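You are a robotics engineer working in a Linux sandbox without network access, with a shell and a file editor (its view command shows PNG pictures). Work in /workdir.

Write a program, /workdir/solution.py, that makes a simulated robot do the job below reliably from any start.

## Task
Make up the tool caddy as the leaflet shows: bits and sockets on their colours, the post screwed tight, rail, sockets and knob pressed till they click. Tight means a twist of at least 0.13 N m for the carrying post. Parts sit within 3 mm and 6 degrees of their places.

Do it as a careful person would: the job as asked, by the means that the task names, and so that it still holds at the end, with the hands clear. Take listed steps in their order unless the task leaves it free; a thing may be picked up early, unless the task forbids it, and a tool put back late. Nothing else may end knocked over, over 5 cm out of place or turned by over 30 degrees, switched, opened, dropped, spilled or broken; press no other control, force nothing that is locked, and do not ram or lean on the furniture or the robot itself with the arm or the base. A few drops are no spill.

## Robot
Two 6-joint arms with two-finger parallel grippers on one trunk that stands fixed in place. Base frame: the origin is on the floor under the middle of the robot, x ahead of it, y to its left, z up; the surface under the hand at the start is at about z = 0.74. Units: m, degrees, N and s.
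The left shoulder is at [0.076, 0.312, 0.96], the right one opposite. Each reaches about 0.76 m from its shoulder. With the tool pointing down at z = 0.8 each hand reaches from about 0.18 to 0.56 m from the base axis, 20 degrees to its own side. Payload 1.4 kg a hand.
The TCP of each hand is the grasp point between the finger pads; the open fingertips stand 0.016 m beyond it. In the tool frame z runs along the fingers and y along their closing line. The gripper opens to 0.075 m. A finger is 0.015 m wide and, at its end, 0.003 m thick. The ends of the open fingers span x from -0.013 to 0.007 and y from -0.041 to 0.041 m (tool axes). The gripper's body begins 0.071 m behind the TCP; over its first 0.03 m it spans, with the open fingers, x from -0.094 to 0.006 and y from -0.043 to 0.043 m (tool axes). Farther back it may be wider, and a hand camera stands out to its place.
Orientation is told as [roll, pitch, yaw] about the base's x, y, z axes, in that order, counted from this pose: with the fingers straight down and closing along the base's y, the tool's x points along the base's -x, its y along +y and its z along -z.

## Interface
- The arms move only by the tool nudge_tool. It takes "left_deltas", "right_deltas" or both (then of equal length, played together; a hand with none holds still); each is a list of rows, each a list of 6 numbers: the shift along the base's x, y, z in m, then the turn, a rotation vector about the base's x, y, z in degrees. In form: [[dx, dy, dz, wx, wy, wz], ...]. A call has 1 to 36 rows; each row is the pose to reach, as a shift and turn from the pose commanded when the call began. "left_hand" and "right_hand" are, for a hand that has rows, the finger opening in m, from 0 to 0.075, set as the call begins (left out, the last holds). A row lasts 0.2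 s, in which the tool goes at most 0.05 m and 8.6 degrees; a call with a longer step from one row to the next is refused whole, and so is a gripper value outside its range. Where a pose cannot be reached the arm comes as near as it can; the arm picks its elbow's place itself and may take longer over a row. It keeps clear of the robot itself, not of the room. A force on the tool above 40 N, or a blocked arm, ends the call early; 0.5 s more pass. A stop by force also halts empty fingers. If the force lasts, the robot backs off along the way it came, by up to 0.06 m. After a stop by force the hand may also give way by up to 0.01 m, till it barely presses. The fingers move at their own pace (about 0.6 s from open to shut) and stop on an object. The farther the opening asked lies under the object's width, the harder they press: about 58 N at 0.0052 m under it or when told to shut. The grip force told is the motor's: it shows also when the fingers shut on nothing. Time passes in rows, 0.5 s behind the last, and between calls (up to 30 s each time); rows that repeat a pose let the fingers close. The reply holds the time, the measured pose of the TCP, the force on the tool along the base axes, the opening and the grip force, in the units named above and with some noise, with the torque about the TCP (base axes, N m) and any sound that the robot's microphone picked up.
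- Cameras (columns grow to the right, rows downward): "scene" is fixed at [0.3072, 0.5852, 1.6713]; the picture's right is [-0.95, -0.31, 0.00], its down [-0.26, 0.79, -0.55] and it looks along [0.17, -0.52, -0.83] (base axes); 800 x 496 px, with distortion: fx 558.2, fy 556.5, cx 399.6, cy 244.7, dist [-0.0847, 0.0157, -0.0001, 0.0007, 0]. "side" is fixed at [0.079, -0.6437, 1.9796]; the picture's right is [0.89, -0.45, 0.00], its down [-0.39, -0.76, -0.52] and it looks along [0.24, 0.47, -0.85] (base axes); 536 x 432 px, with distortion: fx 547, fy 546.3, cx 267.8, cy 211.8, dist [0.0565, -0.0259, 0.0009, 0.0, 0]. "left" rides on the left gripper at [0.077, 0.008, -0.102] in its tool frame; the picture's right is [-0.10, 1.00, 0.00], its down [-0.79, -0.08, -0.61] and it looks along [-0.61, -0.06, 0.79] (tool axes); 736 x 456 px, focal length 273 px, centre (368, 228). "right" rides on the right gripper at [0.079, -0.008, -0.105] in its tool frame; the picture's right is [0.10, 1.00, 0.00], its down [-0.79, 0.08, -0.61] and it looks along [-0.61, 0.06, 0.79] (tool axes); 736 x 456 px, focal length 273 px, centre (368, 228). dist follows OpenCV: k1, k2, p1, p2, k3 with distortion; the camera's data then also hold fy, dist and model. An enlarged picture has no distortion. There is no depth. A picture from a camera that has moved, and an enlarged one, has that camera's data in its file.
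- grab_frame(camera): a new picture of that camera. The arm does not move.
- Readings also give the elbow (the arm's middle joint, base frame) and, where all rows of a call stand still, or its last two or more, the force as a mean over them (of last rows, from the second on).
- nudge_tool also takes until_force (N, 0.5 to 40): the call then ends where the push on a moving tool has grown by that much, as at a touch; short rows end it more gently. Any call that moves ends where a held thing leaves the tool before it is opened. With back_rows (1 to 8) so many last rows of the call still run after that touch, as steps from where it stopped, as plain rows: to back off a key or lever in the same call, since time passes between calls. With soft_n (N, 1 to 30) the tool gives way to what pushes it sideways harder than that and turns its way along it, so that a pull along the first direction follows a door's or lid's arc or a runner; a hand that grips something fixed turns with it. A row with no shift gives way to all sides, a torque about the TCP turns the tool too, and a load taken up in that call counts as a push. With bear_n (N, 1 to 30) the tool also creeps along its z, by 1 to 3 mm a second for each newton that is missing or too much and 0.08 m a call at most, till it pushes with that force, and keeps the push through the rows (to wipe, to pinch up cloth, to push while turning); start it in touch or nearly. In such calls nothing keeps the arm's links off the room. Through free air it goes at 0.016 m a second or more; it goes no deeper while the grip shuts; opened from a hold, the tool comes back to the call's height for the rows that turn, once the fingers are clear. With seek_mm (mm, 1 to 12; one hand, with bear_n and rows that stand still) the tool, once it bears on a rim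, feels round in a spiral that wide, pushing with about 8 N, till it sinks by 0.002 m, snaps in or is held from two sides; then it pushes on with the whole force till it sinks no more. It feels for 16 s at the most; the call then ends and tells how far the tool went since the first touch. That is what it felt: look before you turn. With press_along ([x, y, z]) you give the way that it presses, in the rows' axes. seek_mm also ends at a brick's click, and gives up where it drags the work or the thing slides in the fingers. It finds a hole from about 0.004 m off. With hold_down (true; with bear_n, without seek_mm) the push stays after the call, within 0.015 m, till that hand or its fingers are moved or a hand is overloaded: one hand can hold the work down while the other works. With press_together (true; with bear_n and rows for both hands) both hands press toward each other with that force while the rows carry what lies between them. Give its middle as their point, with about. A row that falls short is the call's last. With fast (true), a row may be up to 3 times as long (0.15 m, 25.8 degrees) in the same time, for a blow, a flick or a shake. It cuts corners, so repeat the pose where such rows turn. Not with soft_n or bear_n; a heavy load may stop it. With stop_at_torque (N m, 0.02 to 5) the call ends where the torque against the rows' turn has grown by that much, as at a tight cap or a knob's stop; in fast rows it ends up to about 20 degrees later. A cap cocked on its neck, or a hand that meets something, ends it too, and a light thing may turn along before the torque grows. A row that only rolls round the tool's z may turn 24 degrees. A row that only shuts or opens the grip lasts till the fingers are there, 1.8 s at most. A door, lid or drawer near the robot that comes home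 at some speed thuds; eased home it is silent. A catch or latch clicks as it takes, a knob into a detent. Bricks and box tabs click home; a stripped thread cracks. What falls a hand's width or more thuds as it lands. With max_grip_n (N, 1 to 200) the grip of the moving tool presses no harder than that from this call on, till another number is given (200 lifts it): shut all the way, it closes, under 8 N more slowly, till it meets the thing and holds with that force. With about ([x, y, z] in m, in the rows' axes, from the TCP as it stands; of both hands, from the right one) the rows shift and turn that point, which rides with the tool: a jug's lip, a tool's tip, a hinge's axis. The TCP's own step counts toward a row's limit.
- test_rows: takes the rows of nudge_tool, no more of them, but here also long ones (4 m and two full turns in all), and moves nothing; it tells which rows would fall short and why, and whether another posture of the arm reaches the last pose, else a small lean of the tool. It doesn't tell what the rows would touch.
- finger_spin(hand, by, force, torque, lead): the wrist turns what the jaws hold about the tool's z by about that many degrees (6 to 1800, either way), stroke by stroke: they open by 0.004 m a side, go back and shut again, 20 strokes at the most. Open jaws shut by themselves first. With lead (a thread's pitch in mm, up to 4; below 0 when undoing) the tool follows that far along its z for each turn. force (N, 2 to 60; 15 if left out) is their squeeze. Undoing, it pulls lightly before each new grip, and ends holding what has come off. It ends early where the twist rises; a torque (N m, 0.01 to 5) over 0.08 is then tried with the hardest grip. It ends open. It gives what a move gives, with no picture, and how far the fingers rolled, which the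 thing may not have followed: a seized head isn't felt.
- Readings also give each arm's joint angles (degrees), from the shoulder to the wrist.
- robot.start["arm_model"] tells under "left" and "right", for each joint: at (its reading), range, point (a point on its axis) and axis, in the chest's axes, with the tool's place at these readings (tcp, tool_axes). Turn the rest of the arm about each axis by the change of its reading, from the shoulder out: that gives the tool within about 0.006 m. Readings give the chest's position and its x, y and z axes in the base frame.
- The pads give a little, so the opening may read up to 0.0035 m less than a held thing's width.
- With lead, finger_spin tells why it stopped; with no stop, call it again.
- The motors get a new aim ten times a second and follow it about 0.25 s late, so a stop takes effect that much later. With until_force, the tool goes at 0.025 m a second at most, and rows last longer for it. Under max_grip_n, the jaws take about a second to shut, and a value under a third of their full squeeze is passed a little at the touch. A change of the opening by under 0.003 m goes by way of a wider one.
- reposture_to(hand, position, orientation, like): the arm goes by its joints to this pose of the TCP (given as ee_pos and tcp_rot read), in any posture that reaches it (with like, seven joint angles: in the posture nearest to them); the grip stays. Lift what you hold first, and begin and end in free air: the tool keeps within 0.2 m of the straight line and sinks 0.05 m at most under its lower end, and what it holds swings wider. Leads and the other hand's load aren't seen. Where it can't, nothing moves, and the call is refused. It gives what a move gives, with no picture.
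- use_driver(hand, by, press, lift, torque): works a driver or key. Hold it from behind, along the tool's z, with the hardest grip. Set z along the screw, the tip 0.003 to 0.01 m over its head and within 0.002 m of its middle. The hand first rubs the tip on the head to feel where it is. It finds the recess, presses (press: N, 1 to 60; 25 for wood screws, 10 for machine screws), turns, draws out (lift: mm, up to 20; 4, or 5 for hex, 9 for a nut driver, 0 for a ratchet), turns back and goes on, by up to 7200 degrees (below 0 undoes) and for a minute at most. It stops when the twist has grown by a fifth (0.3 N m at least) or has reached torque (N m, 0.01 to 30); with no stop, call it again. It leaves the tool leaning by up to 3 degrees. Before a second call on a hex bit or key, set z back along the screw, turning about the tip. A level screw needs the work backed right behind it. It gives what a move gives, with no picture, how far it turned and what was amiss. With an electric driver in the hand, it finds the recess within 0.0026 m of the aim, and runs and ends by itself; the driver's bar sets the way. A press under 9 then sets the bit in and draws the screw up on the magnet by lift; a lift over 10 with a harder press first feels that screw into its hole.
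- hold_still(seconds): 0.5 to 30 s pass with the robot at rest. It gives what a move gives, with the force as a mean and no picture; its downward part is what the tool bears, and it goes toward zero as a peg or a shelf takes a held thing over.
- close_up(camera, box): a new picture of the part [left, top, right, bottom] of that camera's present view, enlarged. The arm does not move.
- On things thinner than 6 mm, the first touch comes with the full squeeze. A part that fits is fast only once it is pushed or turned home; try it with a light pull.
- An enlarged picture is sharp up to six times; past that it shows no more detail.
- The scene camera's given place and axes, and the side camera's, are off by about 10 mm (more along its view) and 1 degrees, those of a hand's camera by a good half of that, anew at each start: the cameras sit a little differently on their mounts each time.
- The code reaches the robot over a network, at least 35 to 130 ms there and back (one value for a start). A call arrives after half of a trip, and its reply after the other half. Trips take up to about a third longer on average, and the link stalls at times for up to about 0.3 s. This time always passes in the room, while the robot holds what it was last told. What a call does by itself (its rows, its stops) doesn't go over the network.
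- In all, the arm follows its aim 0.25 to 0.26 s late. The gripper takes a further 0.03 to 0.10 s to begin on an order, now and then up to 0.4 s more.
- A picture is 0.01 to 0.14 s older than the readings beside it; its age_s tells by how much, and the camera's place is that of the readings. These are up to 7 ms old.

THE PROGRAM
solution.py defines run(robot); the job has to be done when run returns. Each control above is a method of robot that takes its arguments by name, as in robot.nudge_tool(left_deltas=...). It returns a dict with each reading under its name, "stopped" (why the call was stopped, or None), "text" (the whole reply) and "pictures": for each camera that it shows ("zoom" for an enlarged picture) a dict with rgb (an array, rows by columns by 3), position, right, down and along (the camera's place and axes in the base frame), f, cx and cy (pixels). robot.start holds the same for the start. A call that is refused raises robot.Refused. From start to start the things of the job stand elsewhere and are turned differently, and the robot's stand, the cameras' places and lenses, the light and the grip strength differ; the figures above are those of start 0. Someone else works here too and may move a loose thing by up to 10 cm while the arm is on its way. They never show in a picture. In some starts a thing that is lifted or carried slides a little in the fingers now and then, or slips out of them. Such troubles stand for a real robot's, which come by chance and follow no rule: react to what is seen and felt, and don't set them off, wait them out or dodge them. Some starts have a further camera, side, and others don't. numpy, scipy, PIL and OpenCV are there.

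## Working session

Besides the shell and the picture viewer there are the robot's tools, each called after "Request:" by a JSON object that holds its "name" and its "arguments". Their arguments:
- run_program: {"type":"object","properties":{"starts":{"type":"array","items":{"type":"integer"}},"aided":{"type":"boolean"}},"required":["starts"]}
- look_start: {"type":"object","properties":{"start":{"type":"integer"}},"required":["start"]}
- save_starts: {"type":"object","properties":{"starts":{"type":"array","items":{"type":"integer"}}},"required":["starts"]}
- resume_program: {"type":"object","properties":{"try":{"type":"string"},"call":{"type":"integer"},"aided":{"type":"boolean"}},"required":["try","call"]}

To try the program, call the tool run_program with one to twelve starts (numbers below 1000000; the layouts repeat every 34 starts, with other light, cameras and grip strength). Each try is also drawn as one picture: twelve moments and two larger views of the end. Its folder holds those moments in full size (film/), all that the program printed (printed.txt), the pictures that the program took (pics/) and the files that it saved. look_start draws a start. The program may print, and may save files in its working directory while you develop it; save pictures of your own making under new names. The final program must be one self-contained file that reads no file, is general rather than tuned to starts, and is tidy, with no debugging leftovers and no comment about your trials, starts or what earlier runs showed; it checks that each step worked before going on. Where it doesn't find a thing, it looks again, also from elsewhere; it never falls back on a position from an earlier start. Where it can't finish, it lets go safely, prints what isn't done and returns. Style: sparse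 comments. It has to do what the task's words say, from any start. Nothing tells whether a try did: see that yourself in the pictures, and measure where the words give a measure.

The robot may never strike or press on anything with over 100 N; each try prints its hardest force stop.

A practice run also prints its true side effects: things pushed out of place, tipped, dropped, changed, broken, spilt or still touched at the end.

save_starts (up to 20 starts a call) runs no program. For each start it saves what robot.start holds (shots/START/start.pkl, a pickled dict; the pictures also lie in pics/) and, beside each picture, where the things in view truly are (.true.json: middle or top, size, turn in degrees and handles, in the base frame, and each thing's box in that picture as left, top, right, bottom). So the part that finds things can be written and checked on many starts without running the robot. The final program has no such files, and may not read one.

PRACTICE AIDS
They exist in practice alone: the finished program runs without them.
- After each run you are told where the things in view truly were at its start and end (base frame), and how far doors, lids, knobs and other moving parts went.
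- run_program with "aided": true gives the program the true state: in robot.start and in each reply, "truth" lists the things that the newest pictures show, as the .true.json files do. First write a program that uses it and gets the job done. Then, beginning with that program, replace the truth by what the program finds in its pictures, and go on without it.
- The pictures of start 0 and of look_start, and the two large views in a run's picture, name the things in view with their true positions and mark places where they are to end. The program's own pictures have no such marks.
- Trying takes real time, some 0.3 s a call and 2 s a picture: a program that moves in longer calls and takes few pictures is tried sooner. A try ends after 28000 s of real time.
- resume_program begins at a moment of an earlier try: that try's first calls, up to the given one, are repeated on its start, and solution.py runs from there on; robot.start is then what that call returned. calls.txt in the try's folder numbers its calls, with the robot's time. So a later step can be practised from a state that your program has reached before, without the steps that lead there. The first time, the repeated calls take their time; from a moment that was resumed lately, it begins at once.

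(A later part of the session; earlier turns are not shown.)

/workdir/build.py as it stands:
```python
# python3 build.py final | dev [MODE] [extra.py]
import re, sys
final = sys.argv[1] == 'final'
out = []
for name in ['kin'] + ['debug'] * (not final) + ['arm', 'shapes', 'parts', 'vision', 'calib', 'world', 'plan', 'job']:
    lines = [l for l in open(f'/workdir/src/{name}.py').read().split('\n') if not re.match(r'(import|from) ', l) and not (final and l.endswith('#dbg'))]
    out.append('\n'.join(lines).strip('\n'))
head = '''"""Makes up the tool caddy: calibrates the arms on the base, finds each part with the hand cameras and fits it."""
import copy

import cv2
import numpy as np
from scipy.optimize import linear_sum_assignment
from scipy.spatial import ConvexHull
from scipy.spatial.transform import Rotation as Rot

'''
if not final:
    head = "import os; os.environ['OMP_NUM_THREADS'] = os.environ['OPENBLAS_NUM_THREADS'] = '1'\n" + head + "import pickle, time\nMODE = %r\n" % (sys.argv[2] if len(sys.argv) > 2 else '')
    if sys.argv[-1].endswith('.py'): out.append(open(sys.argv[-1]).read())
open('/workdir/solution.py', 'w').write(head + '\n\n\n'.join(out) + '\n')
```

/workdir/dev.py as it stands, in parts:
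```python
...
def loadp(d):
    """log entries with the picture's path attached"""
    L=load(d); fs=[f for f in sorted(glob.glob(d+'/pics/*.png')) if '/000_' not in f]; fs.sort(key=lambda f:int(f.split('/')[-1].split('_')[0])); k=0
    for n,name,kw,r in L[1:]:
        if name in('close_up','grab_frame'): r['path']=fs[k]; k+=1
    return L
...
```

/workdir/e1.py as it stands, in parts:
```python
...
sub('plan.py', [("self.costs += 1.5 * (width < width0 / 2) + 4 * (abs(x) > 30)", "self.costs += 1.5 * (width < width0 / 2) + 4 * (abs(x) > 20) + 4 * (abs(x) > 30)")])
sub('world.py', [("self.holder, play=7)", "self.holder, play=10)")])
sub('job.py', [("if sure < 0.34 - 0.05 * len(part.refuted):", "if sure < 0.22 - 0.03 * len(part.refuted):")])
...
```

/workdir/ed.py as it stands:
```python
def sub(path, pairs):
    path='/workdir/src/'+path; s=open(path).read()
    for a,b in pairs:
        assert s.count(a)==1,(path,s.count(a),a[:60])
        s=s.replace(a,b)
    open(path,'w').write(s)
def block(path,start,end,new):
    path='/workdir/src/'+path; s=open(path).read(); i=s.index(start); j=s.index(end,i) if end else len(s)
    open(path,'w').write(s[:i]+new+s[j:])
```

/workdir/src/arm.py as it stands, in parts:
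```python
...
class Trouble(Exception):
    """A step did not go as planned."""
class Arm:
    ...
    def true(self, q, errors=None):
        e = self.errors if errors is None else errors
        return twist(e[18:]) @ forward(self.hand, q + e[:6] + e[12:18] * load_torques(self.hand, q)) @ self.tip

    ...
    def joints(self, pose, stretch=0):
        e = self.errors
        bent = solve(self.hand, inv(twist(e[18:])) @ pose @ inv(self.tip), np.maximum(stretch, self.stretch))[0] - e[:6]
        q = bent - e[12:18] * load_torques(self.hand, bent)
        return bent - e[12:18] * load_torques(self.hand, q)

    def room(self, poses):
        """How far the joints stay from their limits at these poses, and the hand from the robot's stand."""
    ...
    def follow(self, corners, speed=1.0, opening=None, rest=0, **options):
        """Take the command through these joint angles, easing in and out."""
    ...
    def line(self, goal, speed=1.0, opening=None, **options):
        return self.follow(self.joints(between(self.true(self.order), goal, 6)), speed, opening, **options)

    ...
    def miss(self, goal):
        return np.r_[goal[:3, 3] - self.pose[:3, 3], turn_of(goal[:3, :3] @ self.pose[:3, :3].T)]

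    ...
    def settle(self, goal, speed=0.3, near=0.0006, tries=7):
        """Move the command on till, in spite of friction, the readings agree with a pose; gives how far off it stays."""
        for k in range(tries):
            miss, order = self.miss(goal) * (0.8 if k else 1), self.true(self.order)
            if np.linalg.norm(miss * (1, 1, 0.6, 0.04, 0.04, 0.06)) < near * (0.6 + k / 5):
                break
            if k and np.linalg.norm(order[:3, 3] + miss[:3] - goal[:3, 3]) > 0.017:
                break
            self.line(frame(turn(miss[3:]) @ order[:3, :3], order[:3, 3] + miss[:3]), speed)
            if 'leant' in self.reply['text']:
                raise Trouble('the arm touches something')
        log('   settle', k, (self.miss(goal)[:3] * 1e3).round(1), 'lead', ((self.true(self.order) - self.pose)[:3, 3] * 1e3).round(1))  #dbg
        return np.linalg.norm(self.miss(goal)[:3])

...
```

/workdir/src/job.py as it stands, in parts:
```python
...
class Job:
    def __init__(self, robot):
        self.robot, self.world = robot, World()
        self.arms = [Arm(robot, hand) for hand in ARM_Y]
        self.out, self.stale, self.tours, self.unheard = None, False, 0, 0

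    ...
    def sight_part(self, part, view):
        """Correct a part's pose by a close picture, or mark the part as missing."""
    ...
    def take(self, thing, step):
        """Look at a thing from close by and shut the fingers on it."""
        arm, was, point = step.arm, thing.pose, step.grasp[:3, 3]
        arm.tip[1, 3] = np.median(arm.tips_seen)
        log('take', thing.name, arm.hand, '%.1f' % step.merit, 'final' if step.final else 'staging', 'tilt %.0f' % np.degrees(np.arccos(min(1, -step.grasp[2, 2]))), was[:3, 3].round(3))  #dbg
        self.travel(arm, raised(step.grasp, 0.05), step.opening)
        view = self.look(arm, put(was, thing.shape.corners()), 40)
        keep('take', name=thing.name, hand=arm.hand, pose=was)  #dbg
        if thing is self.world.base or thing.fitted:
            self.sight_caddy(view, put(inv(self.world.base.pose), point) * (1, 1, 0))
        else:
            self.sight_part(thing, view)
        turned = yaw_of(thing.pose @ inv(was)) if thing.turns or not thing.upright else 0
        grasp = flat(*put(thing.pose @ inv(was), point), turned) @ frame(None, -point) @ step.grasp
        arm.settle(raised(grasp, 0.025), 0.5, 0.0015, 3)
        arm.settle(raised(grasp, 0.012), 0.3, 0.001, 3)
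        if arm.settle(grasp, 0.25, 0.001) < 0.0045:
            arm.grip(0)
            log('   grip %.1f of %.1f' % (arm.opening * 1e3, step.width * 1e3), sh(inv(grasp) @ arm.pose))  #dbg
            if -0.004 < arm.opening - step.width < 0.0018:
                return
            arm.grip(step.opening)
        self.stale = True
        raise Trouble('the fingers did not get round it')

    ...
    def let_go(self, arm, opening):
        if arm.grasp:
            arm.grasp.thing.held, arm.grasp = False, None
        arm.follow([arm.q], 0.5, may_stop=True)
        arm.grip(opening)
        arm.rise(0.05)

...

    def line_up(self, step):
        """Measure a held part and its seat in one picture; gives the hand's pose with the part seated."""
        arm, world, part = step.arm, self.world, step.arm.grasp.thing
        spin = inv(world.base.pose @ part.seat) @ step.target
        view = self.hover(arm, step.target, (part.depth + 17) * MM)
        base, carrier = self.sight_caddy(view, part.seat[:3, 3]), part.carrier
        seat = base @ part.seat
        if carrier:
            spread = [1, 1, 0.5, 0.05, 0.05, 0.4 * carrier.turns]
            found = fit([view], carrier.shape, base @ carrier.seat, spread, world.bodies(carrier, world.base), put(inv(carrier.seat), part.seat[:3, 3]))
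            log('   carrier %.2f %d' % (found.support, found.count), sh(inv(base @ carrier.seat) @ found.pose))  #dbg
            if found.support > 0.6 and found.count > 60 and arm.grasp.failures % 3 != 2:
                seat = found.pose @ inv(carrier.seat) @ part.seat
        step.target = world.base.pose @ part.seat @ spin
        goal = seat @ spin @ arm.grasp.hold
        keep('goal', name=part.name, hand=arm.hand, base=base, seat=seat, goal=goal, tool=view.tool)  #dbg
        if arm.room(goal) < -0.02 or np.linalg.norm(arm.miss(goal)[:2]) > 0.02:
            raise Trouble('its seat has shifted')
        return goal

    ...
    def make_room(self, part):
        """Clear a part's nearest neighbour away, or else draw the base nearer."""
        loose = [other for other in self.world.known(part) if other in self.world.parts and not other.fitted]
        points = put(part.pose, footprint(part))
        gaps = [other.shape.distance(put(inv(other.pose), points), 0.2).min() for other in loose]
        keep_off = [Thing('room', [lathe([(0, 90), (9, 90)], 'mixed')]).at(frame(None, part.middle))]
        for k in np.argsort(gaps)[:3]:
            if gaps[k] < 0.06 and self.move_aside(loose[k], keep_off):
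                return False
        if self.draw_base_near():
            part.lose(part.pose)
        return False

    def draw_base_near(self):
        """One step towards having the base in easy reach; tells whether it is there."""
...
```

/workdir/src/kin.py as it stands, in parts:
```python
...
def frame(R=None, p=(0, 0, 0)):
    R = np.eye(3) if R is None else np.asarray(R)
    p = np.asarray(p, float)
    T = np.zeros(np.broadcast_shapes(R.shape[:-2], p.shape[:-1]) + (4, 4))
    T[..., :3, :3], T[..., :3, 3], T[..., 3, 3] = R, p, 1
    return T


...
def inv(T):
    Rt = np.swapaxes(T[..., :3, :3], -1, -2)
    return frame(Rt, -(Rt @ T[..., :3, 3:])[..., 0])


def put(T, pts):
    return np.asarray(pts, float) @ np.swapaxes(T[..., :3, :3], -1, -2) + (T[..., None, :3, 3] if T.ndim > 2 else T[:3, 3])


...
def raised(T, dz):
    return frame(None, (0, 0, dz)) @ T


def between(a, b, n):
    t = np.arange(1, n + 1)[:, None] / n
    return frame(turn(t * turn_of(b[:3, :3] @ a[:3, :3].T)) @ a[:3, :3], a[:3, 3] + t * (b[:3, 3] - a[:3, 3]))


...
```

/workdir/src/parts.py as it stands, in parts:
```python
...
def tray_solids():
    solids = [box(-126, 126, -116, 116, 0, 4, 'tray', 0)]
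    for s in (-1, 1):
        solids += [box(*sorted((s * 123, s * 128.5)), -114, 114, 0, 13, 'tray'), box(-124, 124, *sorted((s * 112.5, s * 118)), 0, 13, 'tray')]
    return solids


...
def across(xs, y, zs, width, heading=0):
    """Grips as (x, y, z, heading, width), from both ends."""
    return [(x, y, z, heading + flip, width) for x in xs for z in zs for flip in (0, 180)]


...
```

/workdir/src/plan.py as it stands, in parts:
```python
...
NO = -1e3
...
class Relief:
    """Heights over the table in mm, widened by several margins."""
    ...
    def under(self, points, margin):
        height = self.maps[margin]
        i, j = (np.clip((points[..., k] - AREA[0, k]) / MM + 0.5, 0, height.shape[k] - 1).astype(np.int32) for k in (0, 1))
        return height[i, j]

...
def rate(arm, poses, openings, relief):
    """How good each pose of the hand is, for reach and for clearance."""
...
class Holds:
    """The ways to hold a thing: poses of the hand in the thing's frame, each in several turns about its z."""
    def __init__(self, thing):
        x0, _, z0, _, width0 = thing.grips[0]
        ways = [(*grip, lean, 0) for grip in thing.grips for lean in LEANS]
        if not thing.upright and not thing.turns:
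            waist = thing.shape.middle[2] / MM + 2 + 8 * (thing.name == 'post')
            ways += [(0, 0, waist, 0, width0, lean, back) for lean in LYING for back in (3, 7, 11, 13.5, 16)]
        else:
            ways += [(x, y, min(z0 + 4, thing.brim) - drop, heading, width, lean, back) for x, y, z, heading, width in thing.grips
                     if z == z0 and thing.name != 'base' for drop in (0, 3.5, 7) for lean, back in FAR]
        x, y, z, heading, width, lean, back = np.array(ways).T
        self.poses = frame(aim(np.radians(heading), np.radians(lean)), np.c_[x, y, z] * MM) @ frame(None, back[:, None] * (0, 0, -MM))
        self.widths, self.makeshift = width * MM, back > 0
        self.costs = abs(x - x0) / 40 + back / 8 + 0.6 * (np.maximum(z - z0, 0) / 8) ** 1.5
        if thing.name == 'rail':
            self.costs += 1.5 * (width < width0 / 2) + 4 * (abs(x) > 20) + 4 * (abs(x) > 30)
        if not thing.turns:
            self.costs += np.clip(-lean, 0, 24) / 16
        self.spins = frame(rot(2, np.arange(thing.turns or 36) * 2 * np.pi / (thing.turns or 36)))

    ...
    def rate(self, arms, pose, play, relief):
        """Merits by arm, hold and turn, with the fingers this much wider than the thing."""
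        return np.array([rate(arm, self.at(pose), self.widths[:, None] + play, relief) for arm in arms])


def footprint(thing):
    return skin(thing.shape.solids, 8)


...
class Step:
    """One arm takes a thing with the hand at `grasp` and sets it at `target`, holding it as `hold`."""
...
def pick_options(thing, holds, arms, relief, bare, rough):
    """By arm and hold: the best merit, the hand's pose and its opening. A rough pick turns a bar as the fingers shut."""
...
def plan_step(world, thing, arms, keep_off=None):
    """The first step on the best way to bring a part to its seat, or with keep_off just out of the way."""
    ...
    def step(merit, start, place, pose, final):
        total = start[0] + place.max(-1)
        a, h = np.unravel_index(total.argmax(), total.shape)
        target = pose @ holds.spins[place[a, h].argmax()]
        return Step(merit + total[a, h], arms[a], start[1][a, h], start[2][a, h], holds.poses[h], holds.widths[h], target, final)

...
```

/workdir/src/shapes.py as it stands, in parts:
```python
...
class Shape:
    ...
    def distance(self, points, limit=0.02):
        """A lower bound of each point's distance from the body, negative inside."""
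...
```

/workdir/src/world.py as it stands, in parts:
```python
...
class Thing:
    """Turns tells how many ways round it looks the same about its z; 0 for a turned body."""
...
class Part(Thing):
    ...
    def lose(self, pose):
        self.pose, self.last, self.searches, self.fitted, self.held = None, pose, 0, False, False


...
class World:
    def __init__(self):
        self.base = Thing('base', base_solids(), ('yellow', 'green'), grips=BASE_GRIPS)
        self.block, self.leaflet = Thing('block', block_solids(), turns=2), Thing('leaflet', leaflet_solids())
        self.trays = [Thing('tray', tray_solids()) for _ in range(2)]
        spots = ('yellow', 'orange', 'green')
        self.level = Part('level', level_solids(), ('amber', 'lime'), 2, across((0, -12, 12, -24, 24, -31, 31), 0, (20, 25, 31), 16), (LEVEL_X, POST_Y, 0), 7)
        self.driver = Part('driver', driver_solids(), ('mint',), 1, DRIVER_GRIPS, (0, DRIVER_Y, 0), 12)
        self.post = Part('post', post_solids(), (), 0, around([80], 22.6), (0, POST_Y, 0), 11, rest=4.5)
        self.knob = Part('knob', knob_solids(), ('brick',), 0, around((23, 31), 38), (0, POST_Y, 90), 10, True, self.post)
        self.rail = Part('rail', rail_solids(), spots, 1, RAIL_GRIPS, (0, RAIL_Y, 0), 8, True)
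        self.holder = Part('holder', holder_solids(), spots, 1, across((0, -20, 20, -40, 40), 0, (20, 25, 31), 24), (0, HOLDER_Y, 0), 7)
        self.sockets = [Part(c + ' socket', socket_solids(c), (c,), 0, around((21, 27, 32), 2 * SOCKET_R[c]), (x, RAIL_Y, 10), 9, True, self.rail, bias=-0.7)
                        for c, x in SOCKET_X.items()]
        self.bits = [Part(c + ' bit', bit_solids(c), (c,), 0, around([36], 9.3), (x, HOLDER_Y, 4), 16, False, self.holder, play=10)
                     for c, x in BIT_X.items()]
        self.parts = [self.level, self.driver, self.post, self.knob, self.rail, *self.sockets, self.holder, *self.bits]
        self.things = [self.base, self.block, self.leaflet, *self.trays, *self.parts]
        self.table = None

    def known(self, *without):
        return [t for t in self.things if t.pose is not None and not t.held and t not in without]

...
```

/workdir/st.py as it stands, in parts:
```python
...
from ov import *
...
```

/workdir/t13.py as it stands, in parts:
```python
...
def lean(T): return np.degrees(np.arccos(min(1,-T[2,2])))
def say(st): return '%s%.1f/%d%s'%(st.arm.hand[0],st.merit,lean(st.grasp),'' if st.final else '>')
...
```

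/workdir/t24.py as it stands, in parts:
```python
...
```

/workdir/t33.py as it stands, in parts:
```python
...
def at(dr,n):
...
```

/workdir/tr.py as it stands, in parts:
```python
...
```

```bash
cd /workdir && for s in 129 134 137; do echo "== $s"; grep -B9 -A1 "did not get round\|has slid\|base has shifted" runs/036_start$s/dbg.txt | grep -v "found\|tip " | cut -c1-110; done; python3 t24.py runs/036* | cut -c1-200 | tail -25
```

```text
== 129
 106    seated level 0.89 [ 1.8 -0.4  2.4 -0.9 -2.1  0.2]
 106 == level t=165 cpu=60 MB=260
 106 == base t=165 cpu=60 MB=260
 106 take driver right -2.2 final tilt 16 [ 0.529 -0.478  0.745]
 110    sight 0.53 [-1.5 -1.2 -3.2  0.2  0.1  0.4]
 111    settle 1 [0.2 1.  0.6] lead [ 0.3  2.8 -3.7]
 112    settle 1 [-0.5 -0.7  0.7] lead [-0.3  2.2 -3. ]
 114    settle 2 [-0.2 -0.2 -0.2] lead [-0.3  0.7 -2.7]
 115    grip 33.7 of 27.8 [-0.1  0.   0.6  0.  -0.2  0.1]
 116 TROUBLE driver the fingers did not get round it
 142    base first 0.74
== 134
 367    base 0.95 192 [ 0.8  0.2  1.3 -0.5  0.  -0.1]
 367    seated rail 0.39 [0.  0.  1.1 0.4 0.3 0.1]
 367 == rail t=644 cpu=87 MB=259
 367 == base t=644 cpu=87 MB=259
 367 take red socket left -5.0 final tilt 47 [0.659 0.018 0.74 ]
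 373    sight 0.77 [ 5.1 -0.7 -0.3 -0.  -0.  -0. ]
 376    settle 2 [-0.3  0.  -0.2] lead [3.2 0.4 7.5]
 378    settle 2 [ 0.7  0.1 -0.5] lead [1.9 0.8 1.5]
 385    settle 6 [ -4.2   2.3 -11.2] lead [-0.8  0.  -3.4]
 385 TROUBLE red socket the fingers did not get round it
 411 find base 0.94 [-0.7 -0.5 -0.4 -0.  -0.1 -0.1]
== 137
  62 == survey t=78 cpu=48 MB=270
  62 drag [-0.1   0.03] []
  62 take base right -0.5 staging tilt 0 [ 0.466 -0.082  0.74 ]
  64    base first 0.23
  64    base 0.93 296 [18.8 42.6  1.2  0.1 -0.1  1.6]
  64 TROUBLE base the base has shifted
  64 == base t=112 cpu=53 MB=270
--
 108 take post right -1.5 final tilt 23 [ 0.584 -0.319  0.745]
 112    sight 0.47 [ 0.3 -0.8  0.1 -0.   0.  -0. ]
 113    settle 1 [-0.3 -1.1  0.4] lead [-1.5 -2.6 -5. ]
 115    settle 2 [0.9 0.  0.9] lead [-0.1 -1.6 -2.6]
 118    settle 3 [-0.1  0.3  1.6] lead [-0.7 -1.9 -1.8]
 119    grip 20.9 of 22.6 [ 0.8 -0.5  1.6  0.2  0.  -0.1]
 123    held first 0.46
 123    held 0.88 180 [  2.5  -0.5 -20.5  -0.3  -1.4  -0. ]
 123 TROUBLE post it has slid in the fingers
 127    held 0.85 178 [-0.1  0.  -0.1 -0.   0.2 -0. ]
122  1/4(0,0) 1/5(-0,-0) 1/10(-1,0) 1/4(1,-1) 1/4(-1,-1) 1/4(1,-1)
124  1/4(-2,2) 2/18(3,-1) 2/13(3,1) 2/12(1,1) 1/4(2,-2) 1/4(-1,1)
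128  1/8(-0,0) 1/6(-1,-1) 1/5(-0,1) 1/5(-1,3) 4/27X(-5,-1) 3/21(1,1)
129  1/4(0,-1) 2/12(-1,-0) 1/8(-1,0) 1/4(-0,1) 1/6(-1,0) 1/7(-2,-0)
130 
131  1/5(-1,-1) 2/12(-0,0) 4/22X(-4,2) 1/4(1,2) 2/23(0,1) 2/13(1,-0) 1/4(-0,-0)
133  1/6(-2,-2) 1/5(1,1) 1/10(-0,0) 1/4(1,-1) 1/6(2,-1) 1/4(-1,-0)
134  1/4(0,1) 1/7(1,1) 1/6(-2,0) 2/13(-2,1) 1/4(0,-1) 1/7(-1,0)
135  2/13(-3,-1) 1/5(-3,-1) 1/6(-1,-1) 2/12(-0,1) 1/4(-3,0) 3/22(-1,-0)
137  1/4(-2,1) 1/4(-2,-1) 1/4(-1,-1) 1/10(-1,-0) 4/32X(2,-1) 2/12(-2,-2) 1/9(-3,1)
138  1/4(-0,-1) 4/36X(-0,2) 1/5(1,0) 1/4(0,0) 1/4(1,-0) 1/4(-0,0) 1/4(-1,1)
140  1/7(-1,-1) 1/4(0,-1) 1/9(-3,-0) 1/7(0,-1) 1/15(1,-0) 4/29X(-0,2) 1/7(-2,2)
level 12 fail 0 landings [ 0 12] at [-0.4  0.3 -0.3] [1.1 0.5 0.7]
driver 12 fail 0 landings [ 0 12] at [-0.5 -0.6 -0.2] [1.3 0.5 0.7]
post 13 fail 1 landings [ 0 10  1  0  1] at [-0.  -0.4  4.3] [0.6 1.1 0.4]
knob 12 fail 1 landings [ 0 11] at [ 0.1 -0.2 -1.7] [0.4 1.1 0.8]
rail 11 fail 0 landings [ 0 10  1] at [-0.4 -0.6 -0.8] [0.9 1.  0.6]
socket 70 fail 5 landings [ 0 52 11  2] at [-0.4  0.  -1.3] [1.3 1.  0.9]
holder 9 fail 0 landings [0 7 1 1] at [-0.2 -0.1  0.1] [0.6 0.6 0.7]
bit 73 fail 1 landings [ 0 71  0  0  1] at [ 0.3  0.  -0. ] [0.8 0.8 0.8]
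```

```bash
cd /workdir && python3 tr.py 036_start134 376 387 | cut -c1-260; python3 - <<'EOF'
from dev import *
L=loadp('runs/036_start134')
for e in L[1:]:
    if 379<=e[0]<=381: print(e[0],e[3]['text'][:330].replace('\n',' | '), e[3]['left_joint angles'])
EOF
grep -A12 "411 find base" runs/036_start134/dbg.txt | grep -v found | cut -c1-120;  grep "take red socket" runs/036_start134/dbg.txt
```

```text
376 l 2 [ 4.1 -1.1 10.2] {} t661.5 [675.3  42.  776. ] [  2.5 -43.6 -22. ] F [-0.6, -0.3, 0.2] op 33.1 
377 l 3 [ -0.3  -0.1 -13.3] {} t663.0 [677.6  41.6 769.4] [  2.4 -44.8 -22.2] F [-6.0, 3.0, 2.2] op 33.1 
378 l 2 [-2.1  0.3 -5.3] {} t664.2 [674.4  41.8 763.1] [  2.4 -44.3 -22.3] F [-7.5, 2.7, 0.2] op 33.1 
379 l 3 [  0.6   0.1 -12.3] {} t665.5 [679.1  42.4 756.2] [  2.4 -44.6 -22.1] F [5.0, -2.7, -0.8] op 33.1 
380 l 2 [-3.3 -0.5 -4.4] {} t666.6 [673.9  42.6 747.4] [  2.7 -43.4 -22.4] F [1.0, -0.3, -0.5] op 33.1 
381 l 1 [ 0.8 -0.6  2.7] {} t667.6 [676.6  42.6 752.1] [  2.6 -43.8 -22.3] F [4.5, -2.4, -0.9] op 33.1 
382 l 1 [-1.3 -0.6 -1.1] {} t668.4 [677.8  39.9 758.7] [  2.6 -45.1 -22.4] F [-4.5, 2.1, 0.7] op 33.1 
383 l 2 [-2.3  1.6 -6.4] {} t669.5 [672.8  42.2 748.6] [  2.4 -43.7 -22.3] F [-0.6, 0.4, 2.2] op 33.1 
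384 l 1 [ 1.8 -0.3  1.7] {} t670.4 [667.6  45.2 733.8] [  2.5 -41.2 -22.3] F [2.8, -1.1, -0.3] op 33.1 
385 l 3 [ 5.9 -2.7 13.5] {} t671.6 [679.5  39.7 761.7] [  2.4 -45.6 -22.2] F [-5.4, 2.9, 0.8] op 33.1 
386 l 6 [-34.5  15.9 167. ] {} t673.5 [636.7  58.4 904.2] [  2.5 -42.5 -22.4] F [-0.3, -0.3, -1.4] op 33.1 
387 l 11 [-365.9  425.4   19. ] {'fast': True, 'left_hand': 0.0} t676.4 [279.6 485.4 944.2] [  1.  -12.6  38.1] F [2.3, 1.7, 0.6] op 0.0 
379 clock: 665.5 | left_ee_pos: [0.6791, 0.0424, 0.7562] | left_tcp_rot: [2.4, -44.6, -22.1] | left_wrist_force: [5.0, -2.7, -0.8] | left_wrist_torque: [0.03, 0.07, 0.03] | left_opening: 0.0331 | left_grasp_force: 0.0 | left_joint angles: [23.3, 84.2, 0.0, 26.0, 25.2, 93.3, 0.9] | left_elbow: [0.3203, 0.1892, 0.9891] | right_ee_pos: [0.2866, -0.4406, [23.3, 84.2, 0.0, 26.0, 25.2, 93.3, 0.9]
380 clock: 666.6 | left_ee_pos: [0.6739, 0.0426, 0.7474] | left_tcp_rot: [2.7, -43.4, -22.4] | left_wrist_force: [1.0, -0.3, -0.5] | left_wrist_torque: [0.0, 0.0, 0.02] | left_opening: 0.0331 | left_grasp_force: 0.0 | left_joint angles: [23.5, 84.6, 0.0, 26.7, 25.4, 93.4, 0.8] | left_elbow: [0.3218, 0.1891, 0.9846] | right_ee_pos: [0.2865, -0.4406, 0 [23.5, 84.6, 0.0, 26.7, 25.4, 93.4, 0.8]
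381 clock: 667.6 | left_ee_pos: [0.6766, 0.0426, 0.7521] | left_tcp_rot: [2.6, -43.8, -22.3] | left_wrist_force: [4.5, -2.4, -0.9] | left_wrist_torque: [0.03, 0.03, 0.0] | left_opening: 0.0331 | left_grasp_force: 0.1 | left_joint angles: [23.4, 85.2, 0.0, 24.5, 26.6, 93.3, 0.8] | left_elbow: [0.3189, 0.1868, 0.9852] | right_ee_pos: [0.2865, -0.4406,  [23.4, 85.2, 0.0, 24.5, 26.6, 93.3, 0.8]
 411 find base 0.94 [-0.7 -0.5 -0.4 -0.  -0.1 -0.1]
 411 tray 0.60
 411 tray 0.57
 411 leaflet 0.55
 411 block 0.62
 411 bits [0.22 0.39 0.3  0.26 0.41 0.35 0.39 0.24] [0.09 0.12 0.09 0.09 0.08 0.1  0.11 0.21]
 367 take red socket left -5.0 final tilt 47 [0.659 0.018 0.74 ]
 411 take red socket left -6.5 final tilt 47 [0.66  0.018 0.74 ]
```

```bash
cd /workdir && python3 - <<'EOF'
from ed import *
block('arm.py', "        for k in range(tries):\n            miss, order", "            if 'leant' in", """        target = self.joints(goal)
        for k in range(tries):
            gain = 0.8 if k else 1
            order = self.order + gain * (target - self.q)
            if gain * np.linalg.norm(self.miss(goal) * (1, 1, 0.6, 0.04, 0.04, 0.06)) < near * (0.6 + k / 5):
                break
            if k and np.linalg.norm((self.true(order) - goal)[:3, 3]) > 0.017:
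                break
            self.follow([order], speed)
""")
sub('job.py', [("        arm.settle(raised(grasp, 0.025), 0.5, 0.0015, 3)\n", """        if arm.room(grasp) < -0.02:
            raise Trouble('it is out of reach this way')
        arm.settle(raised(grasp, 0.025), 0.5, 0.0015, 3)
""")])
EOF
cat > t37.py <<'EOF'
from t33 import *
for d in (0,.02,.03,.04):
    J=at('runs/036_start133',539); W,arms=J.world,J.arms; p=W.holder
    for t in [W.trays[1],W.block]+W.bits: t.pose=frame(None,(-d,0,0))@t.pose
    holds=Holds(p); relief,bare=Relief(W.known()),Relief(W.known(p))
    m,P,O=pick_options(p,holds,arms,relief,bare,True); print(d)
    for i in np.argsort(-m[0])[:3]:
        T=P[0,i]; print(m[0,i].round(1),(holds.poses[i,:3,3]*1e3).round(),lean(T).round(),np.degrees(np.arctan2(T[1,1],T[0,1])).round(),np.degrees(np.arcsin(T[2,1])).round(),T[:3,3].round(3))
EOF
python3 t37.py
```

```text
0
-1000.0 [ 0.  0. 20.] 24.0 -175.0 -0.0 [0.689 0.371 0.761]
-1000.0 [ 0.  0. 20.] 16.0 -175.0 -0.0 [0.689 0.371 0.761]
-1000.0 [ 0.  0. 20.] 8.0 -175.0 -0.0 [0.689 0.371 0.761]
0.02
-8.7 [-48.   0.  17.] 50.0 146.0 -8.0 [0.693 0.323 0.763]
-9.7 [40.  0. 20.] 43.0 147.0 -9.0 [0.685 0.411 0.765]
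-9.7 [31.  0. 24.] 54.0 143.0 -0.0 [0.686 0.402 0.764]
0.03
-6.8 [-40.   0.  20.] 48.0 146.0 -9.0 [0.692 0.332 0.765]
-8.7 [-48.   0.  17.] 50.0 146.0 -8.0 [0.693 0.323 0.763]
-9.7 [40.  0. 20.] 43.0 147.0 -9.0 [0.685 0.411 0.765]
0.04
-5.5 [-20.   0.  20.] 48.0 146.0 -9.0 [0.69  0.352 0.765]
-6.8 [-40.   0.  20.] 48.0 146.0 -9.0 [0.692 0.332 0.765]
-6.9 [28. -0. 17.] 50.0 44.0 8.0 [0.686 0.4   0.762]
```

```bash
cd /workdir && python3 - <<'EOF'
from ed import *
sub('world.py', [("Thing('tray', tray_solids())", "Thing('tray', tray_solids(), grips=across([-125.7], 0, [23], 4.6, 90))")])
s=open('/workdir/src/plan.py').read()
s+='''

def plan_tray(world, part, arms):
    """Draw a tray a little nearer, if the part lies so close behind it that no finger fits between."""
    for tray in world.known(*world.things[:3], *world.parts):
        x, y, _ = put(inv(tray.pose), put(part.pose, footprint(part))).T
        target, holds = tray.pose @ frame(None, (-0.037, 0, 0)), Holds(tray)
        riders = [thing for thing in world.known() if (abs(put(inv(tray.pose), thing.middle)[:2]) < 0.12).all()]
        if 0.124 < x.min() < 0.16 and abs(y).min() < 0.1 and not Relief(world.known(*riders)).under(put(target, footprint(tray)), 2).any():
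            merit = holds.rate(arms, tray.pose, 0.018, Relief(world.known()))[..., 0]
            a, h = np.unravel_index(merit.argmax(), merit.shape)
            if merit.max() > NO / 2:
                return tray, Step(merit.max(), arms[a], tray.pose @ holds.poses[h], 0.023, holds.poses[h], holds.widths[h], target, False)
    return None
'''
s=s.replace("for tray in world.known(*world.things[:3], *world.parts):","for tray in (tray for tray in world.trays if tray.pose is not None):")
open('/workdir/src/plan.py','w').write(s)
sub('plan.py', [("if z == z0 and thing.name != 'base' for", "if z == z0 and thing.name not in ('base', 'tray') for")])
sub('job.py', [
("""        else:
            self.sight_part(thing, view)
""", """        elif thing in self.world.parts:
            self.sight_part(thing, view)
"""),
("self.out, self.stale, self.tours, self.unheard = None, False, 0, 0", "self.out, self.stale, self.tours, self.unheard, self.tray_moved = None, False, 0, 0, False"),
("""        \"\"\"Clear a part's nearest neighbour away, or else draw the base nearer.\"\"\"
""", """        \"\"\"Clear a part's nearest neighbour away, or else draw a tray or the base nearer.\"\"\"
"""),
("""        if self.draw_base_near():
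            part.lose(part.pose)
""", """        if not self.tray_moved and (found := plan_tray(self.world, part, self.arms)):
            self.drag_tray(*found)
        elif self.draw_base_near():
            part.lose(part.pose)
"""),
("""    def line_up(self, step):""", """    def drag_tray(self, tray, step):
        self.take(tray, step)
        self.tray_moved = self.stale = True
        try:
            step.arm.line(step.target @ inv(tray.pose) @ step.arm.true(step.arm.order), 0.2)
        finally:
            self.let_go(step.arm, step.opening)

    def line_up(self, step):"""),
])
EOF
cat > t38.py <<'EOF'
from t33 import *
J=at('runs/036_start133',539); W,arms=J.world,J.arms; p=W.holder
print(plan_step(W,p,arms)); tr,st=plan_tray(W,p,arms); print(say(st),st.grasp[:3,3],np.degrees(st.arm.joints(st.grasp)))
loose=[o for o in W.known(p) if o in W.parts and not o.fitted]; print([round(o.shape.distance(put(inv(o.pose),put(p.pose,footprint(p))),.2).min(),3) for o in loose])
for t in [tr,W.block]+W.bits: t.pose=frame(None,(-.035,0,0))@t.pose
st=plan_step(W,p,arms); print(say(st),st.hold[:3,3],st.opening)
EOF
python3 t38.py; grep -n "def restore" -A22 ov.py dev.py st.py 2>/dev/null | head -40
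```

```text
None
l-0.9/0> [0.4186 0.3092 0.763 ] [ -5.0788  38.0096 107.6002  35.5732   1.265  -80.0783]
[np.float64(0.2), np.float64(0.2), np.float64(0.163), np.float64(0.2), np.float64(0.161), np.float64(0.163), np.float64(0.2), np.float64(0.162), np.float64(0.2)]
l-12.4/48> [-0.04  0.    0.02] 0.06817993877991493
```

```bash
cd /workdir && python3 t30.py runs/036_start12[28] && python3 build.py dev && python3 -c "import solution"
```

```text
122 level r-8.9/37> x=-12 z=20 w=16 level l-0.7/15 x=0 z=25 w=16 True rail r-9.9/7> x=0 z=18 w=24 rail r-4.1/15 x=18 z=28 w=9 T:it does not click
128 level l-5.2/46 x=-31 z=31 w=16 True rail r-9.4/7> x=0 z=18 w=24 rail r-4.1/15 x=18 z=28 w=9 T:it does not click
```

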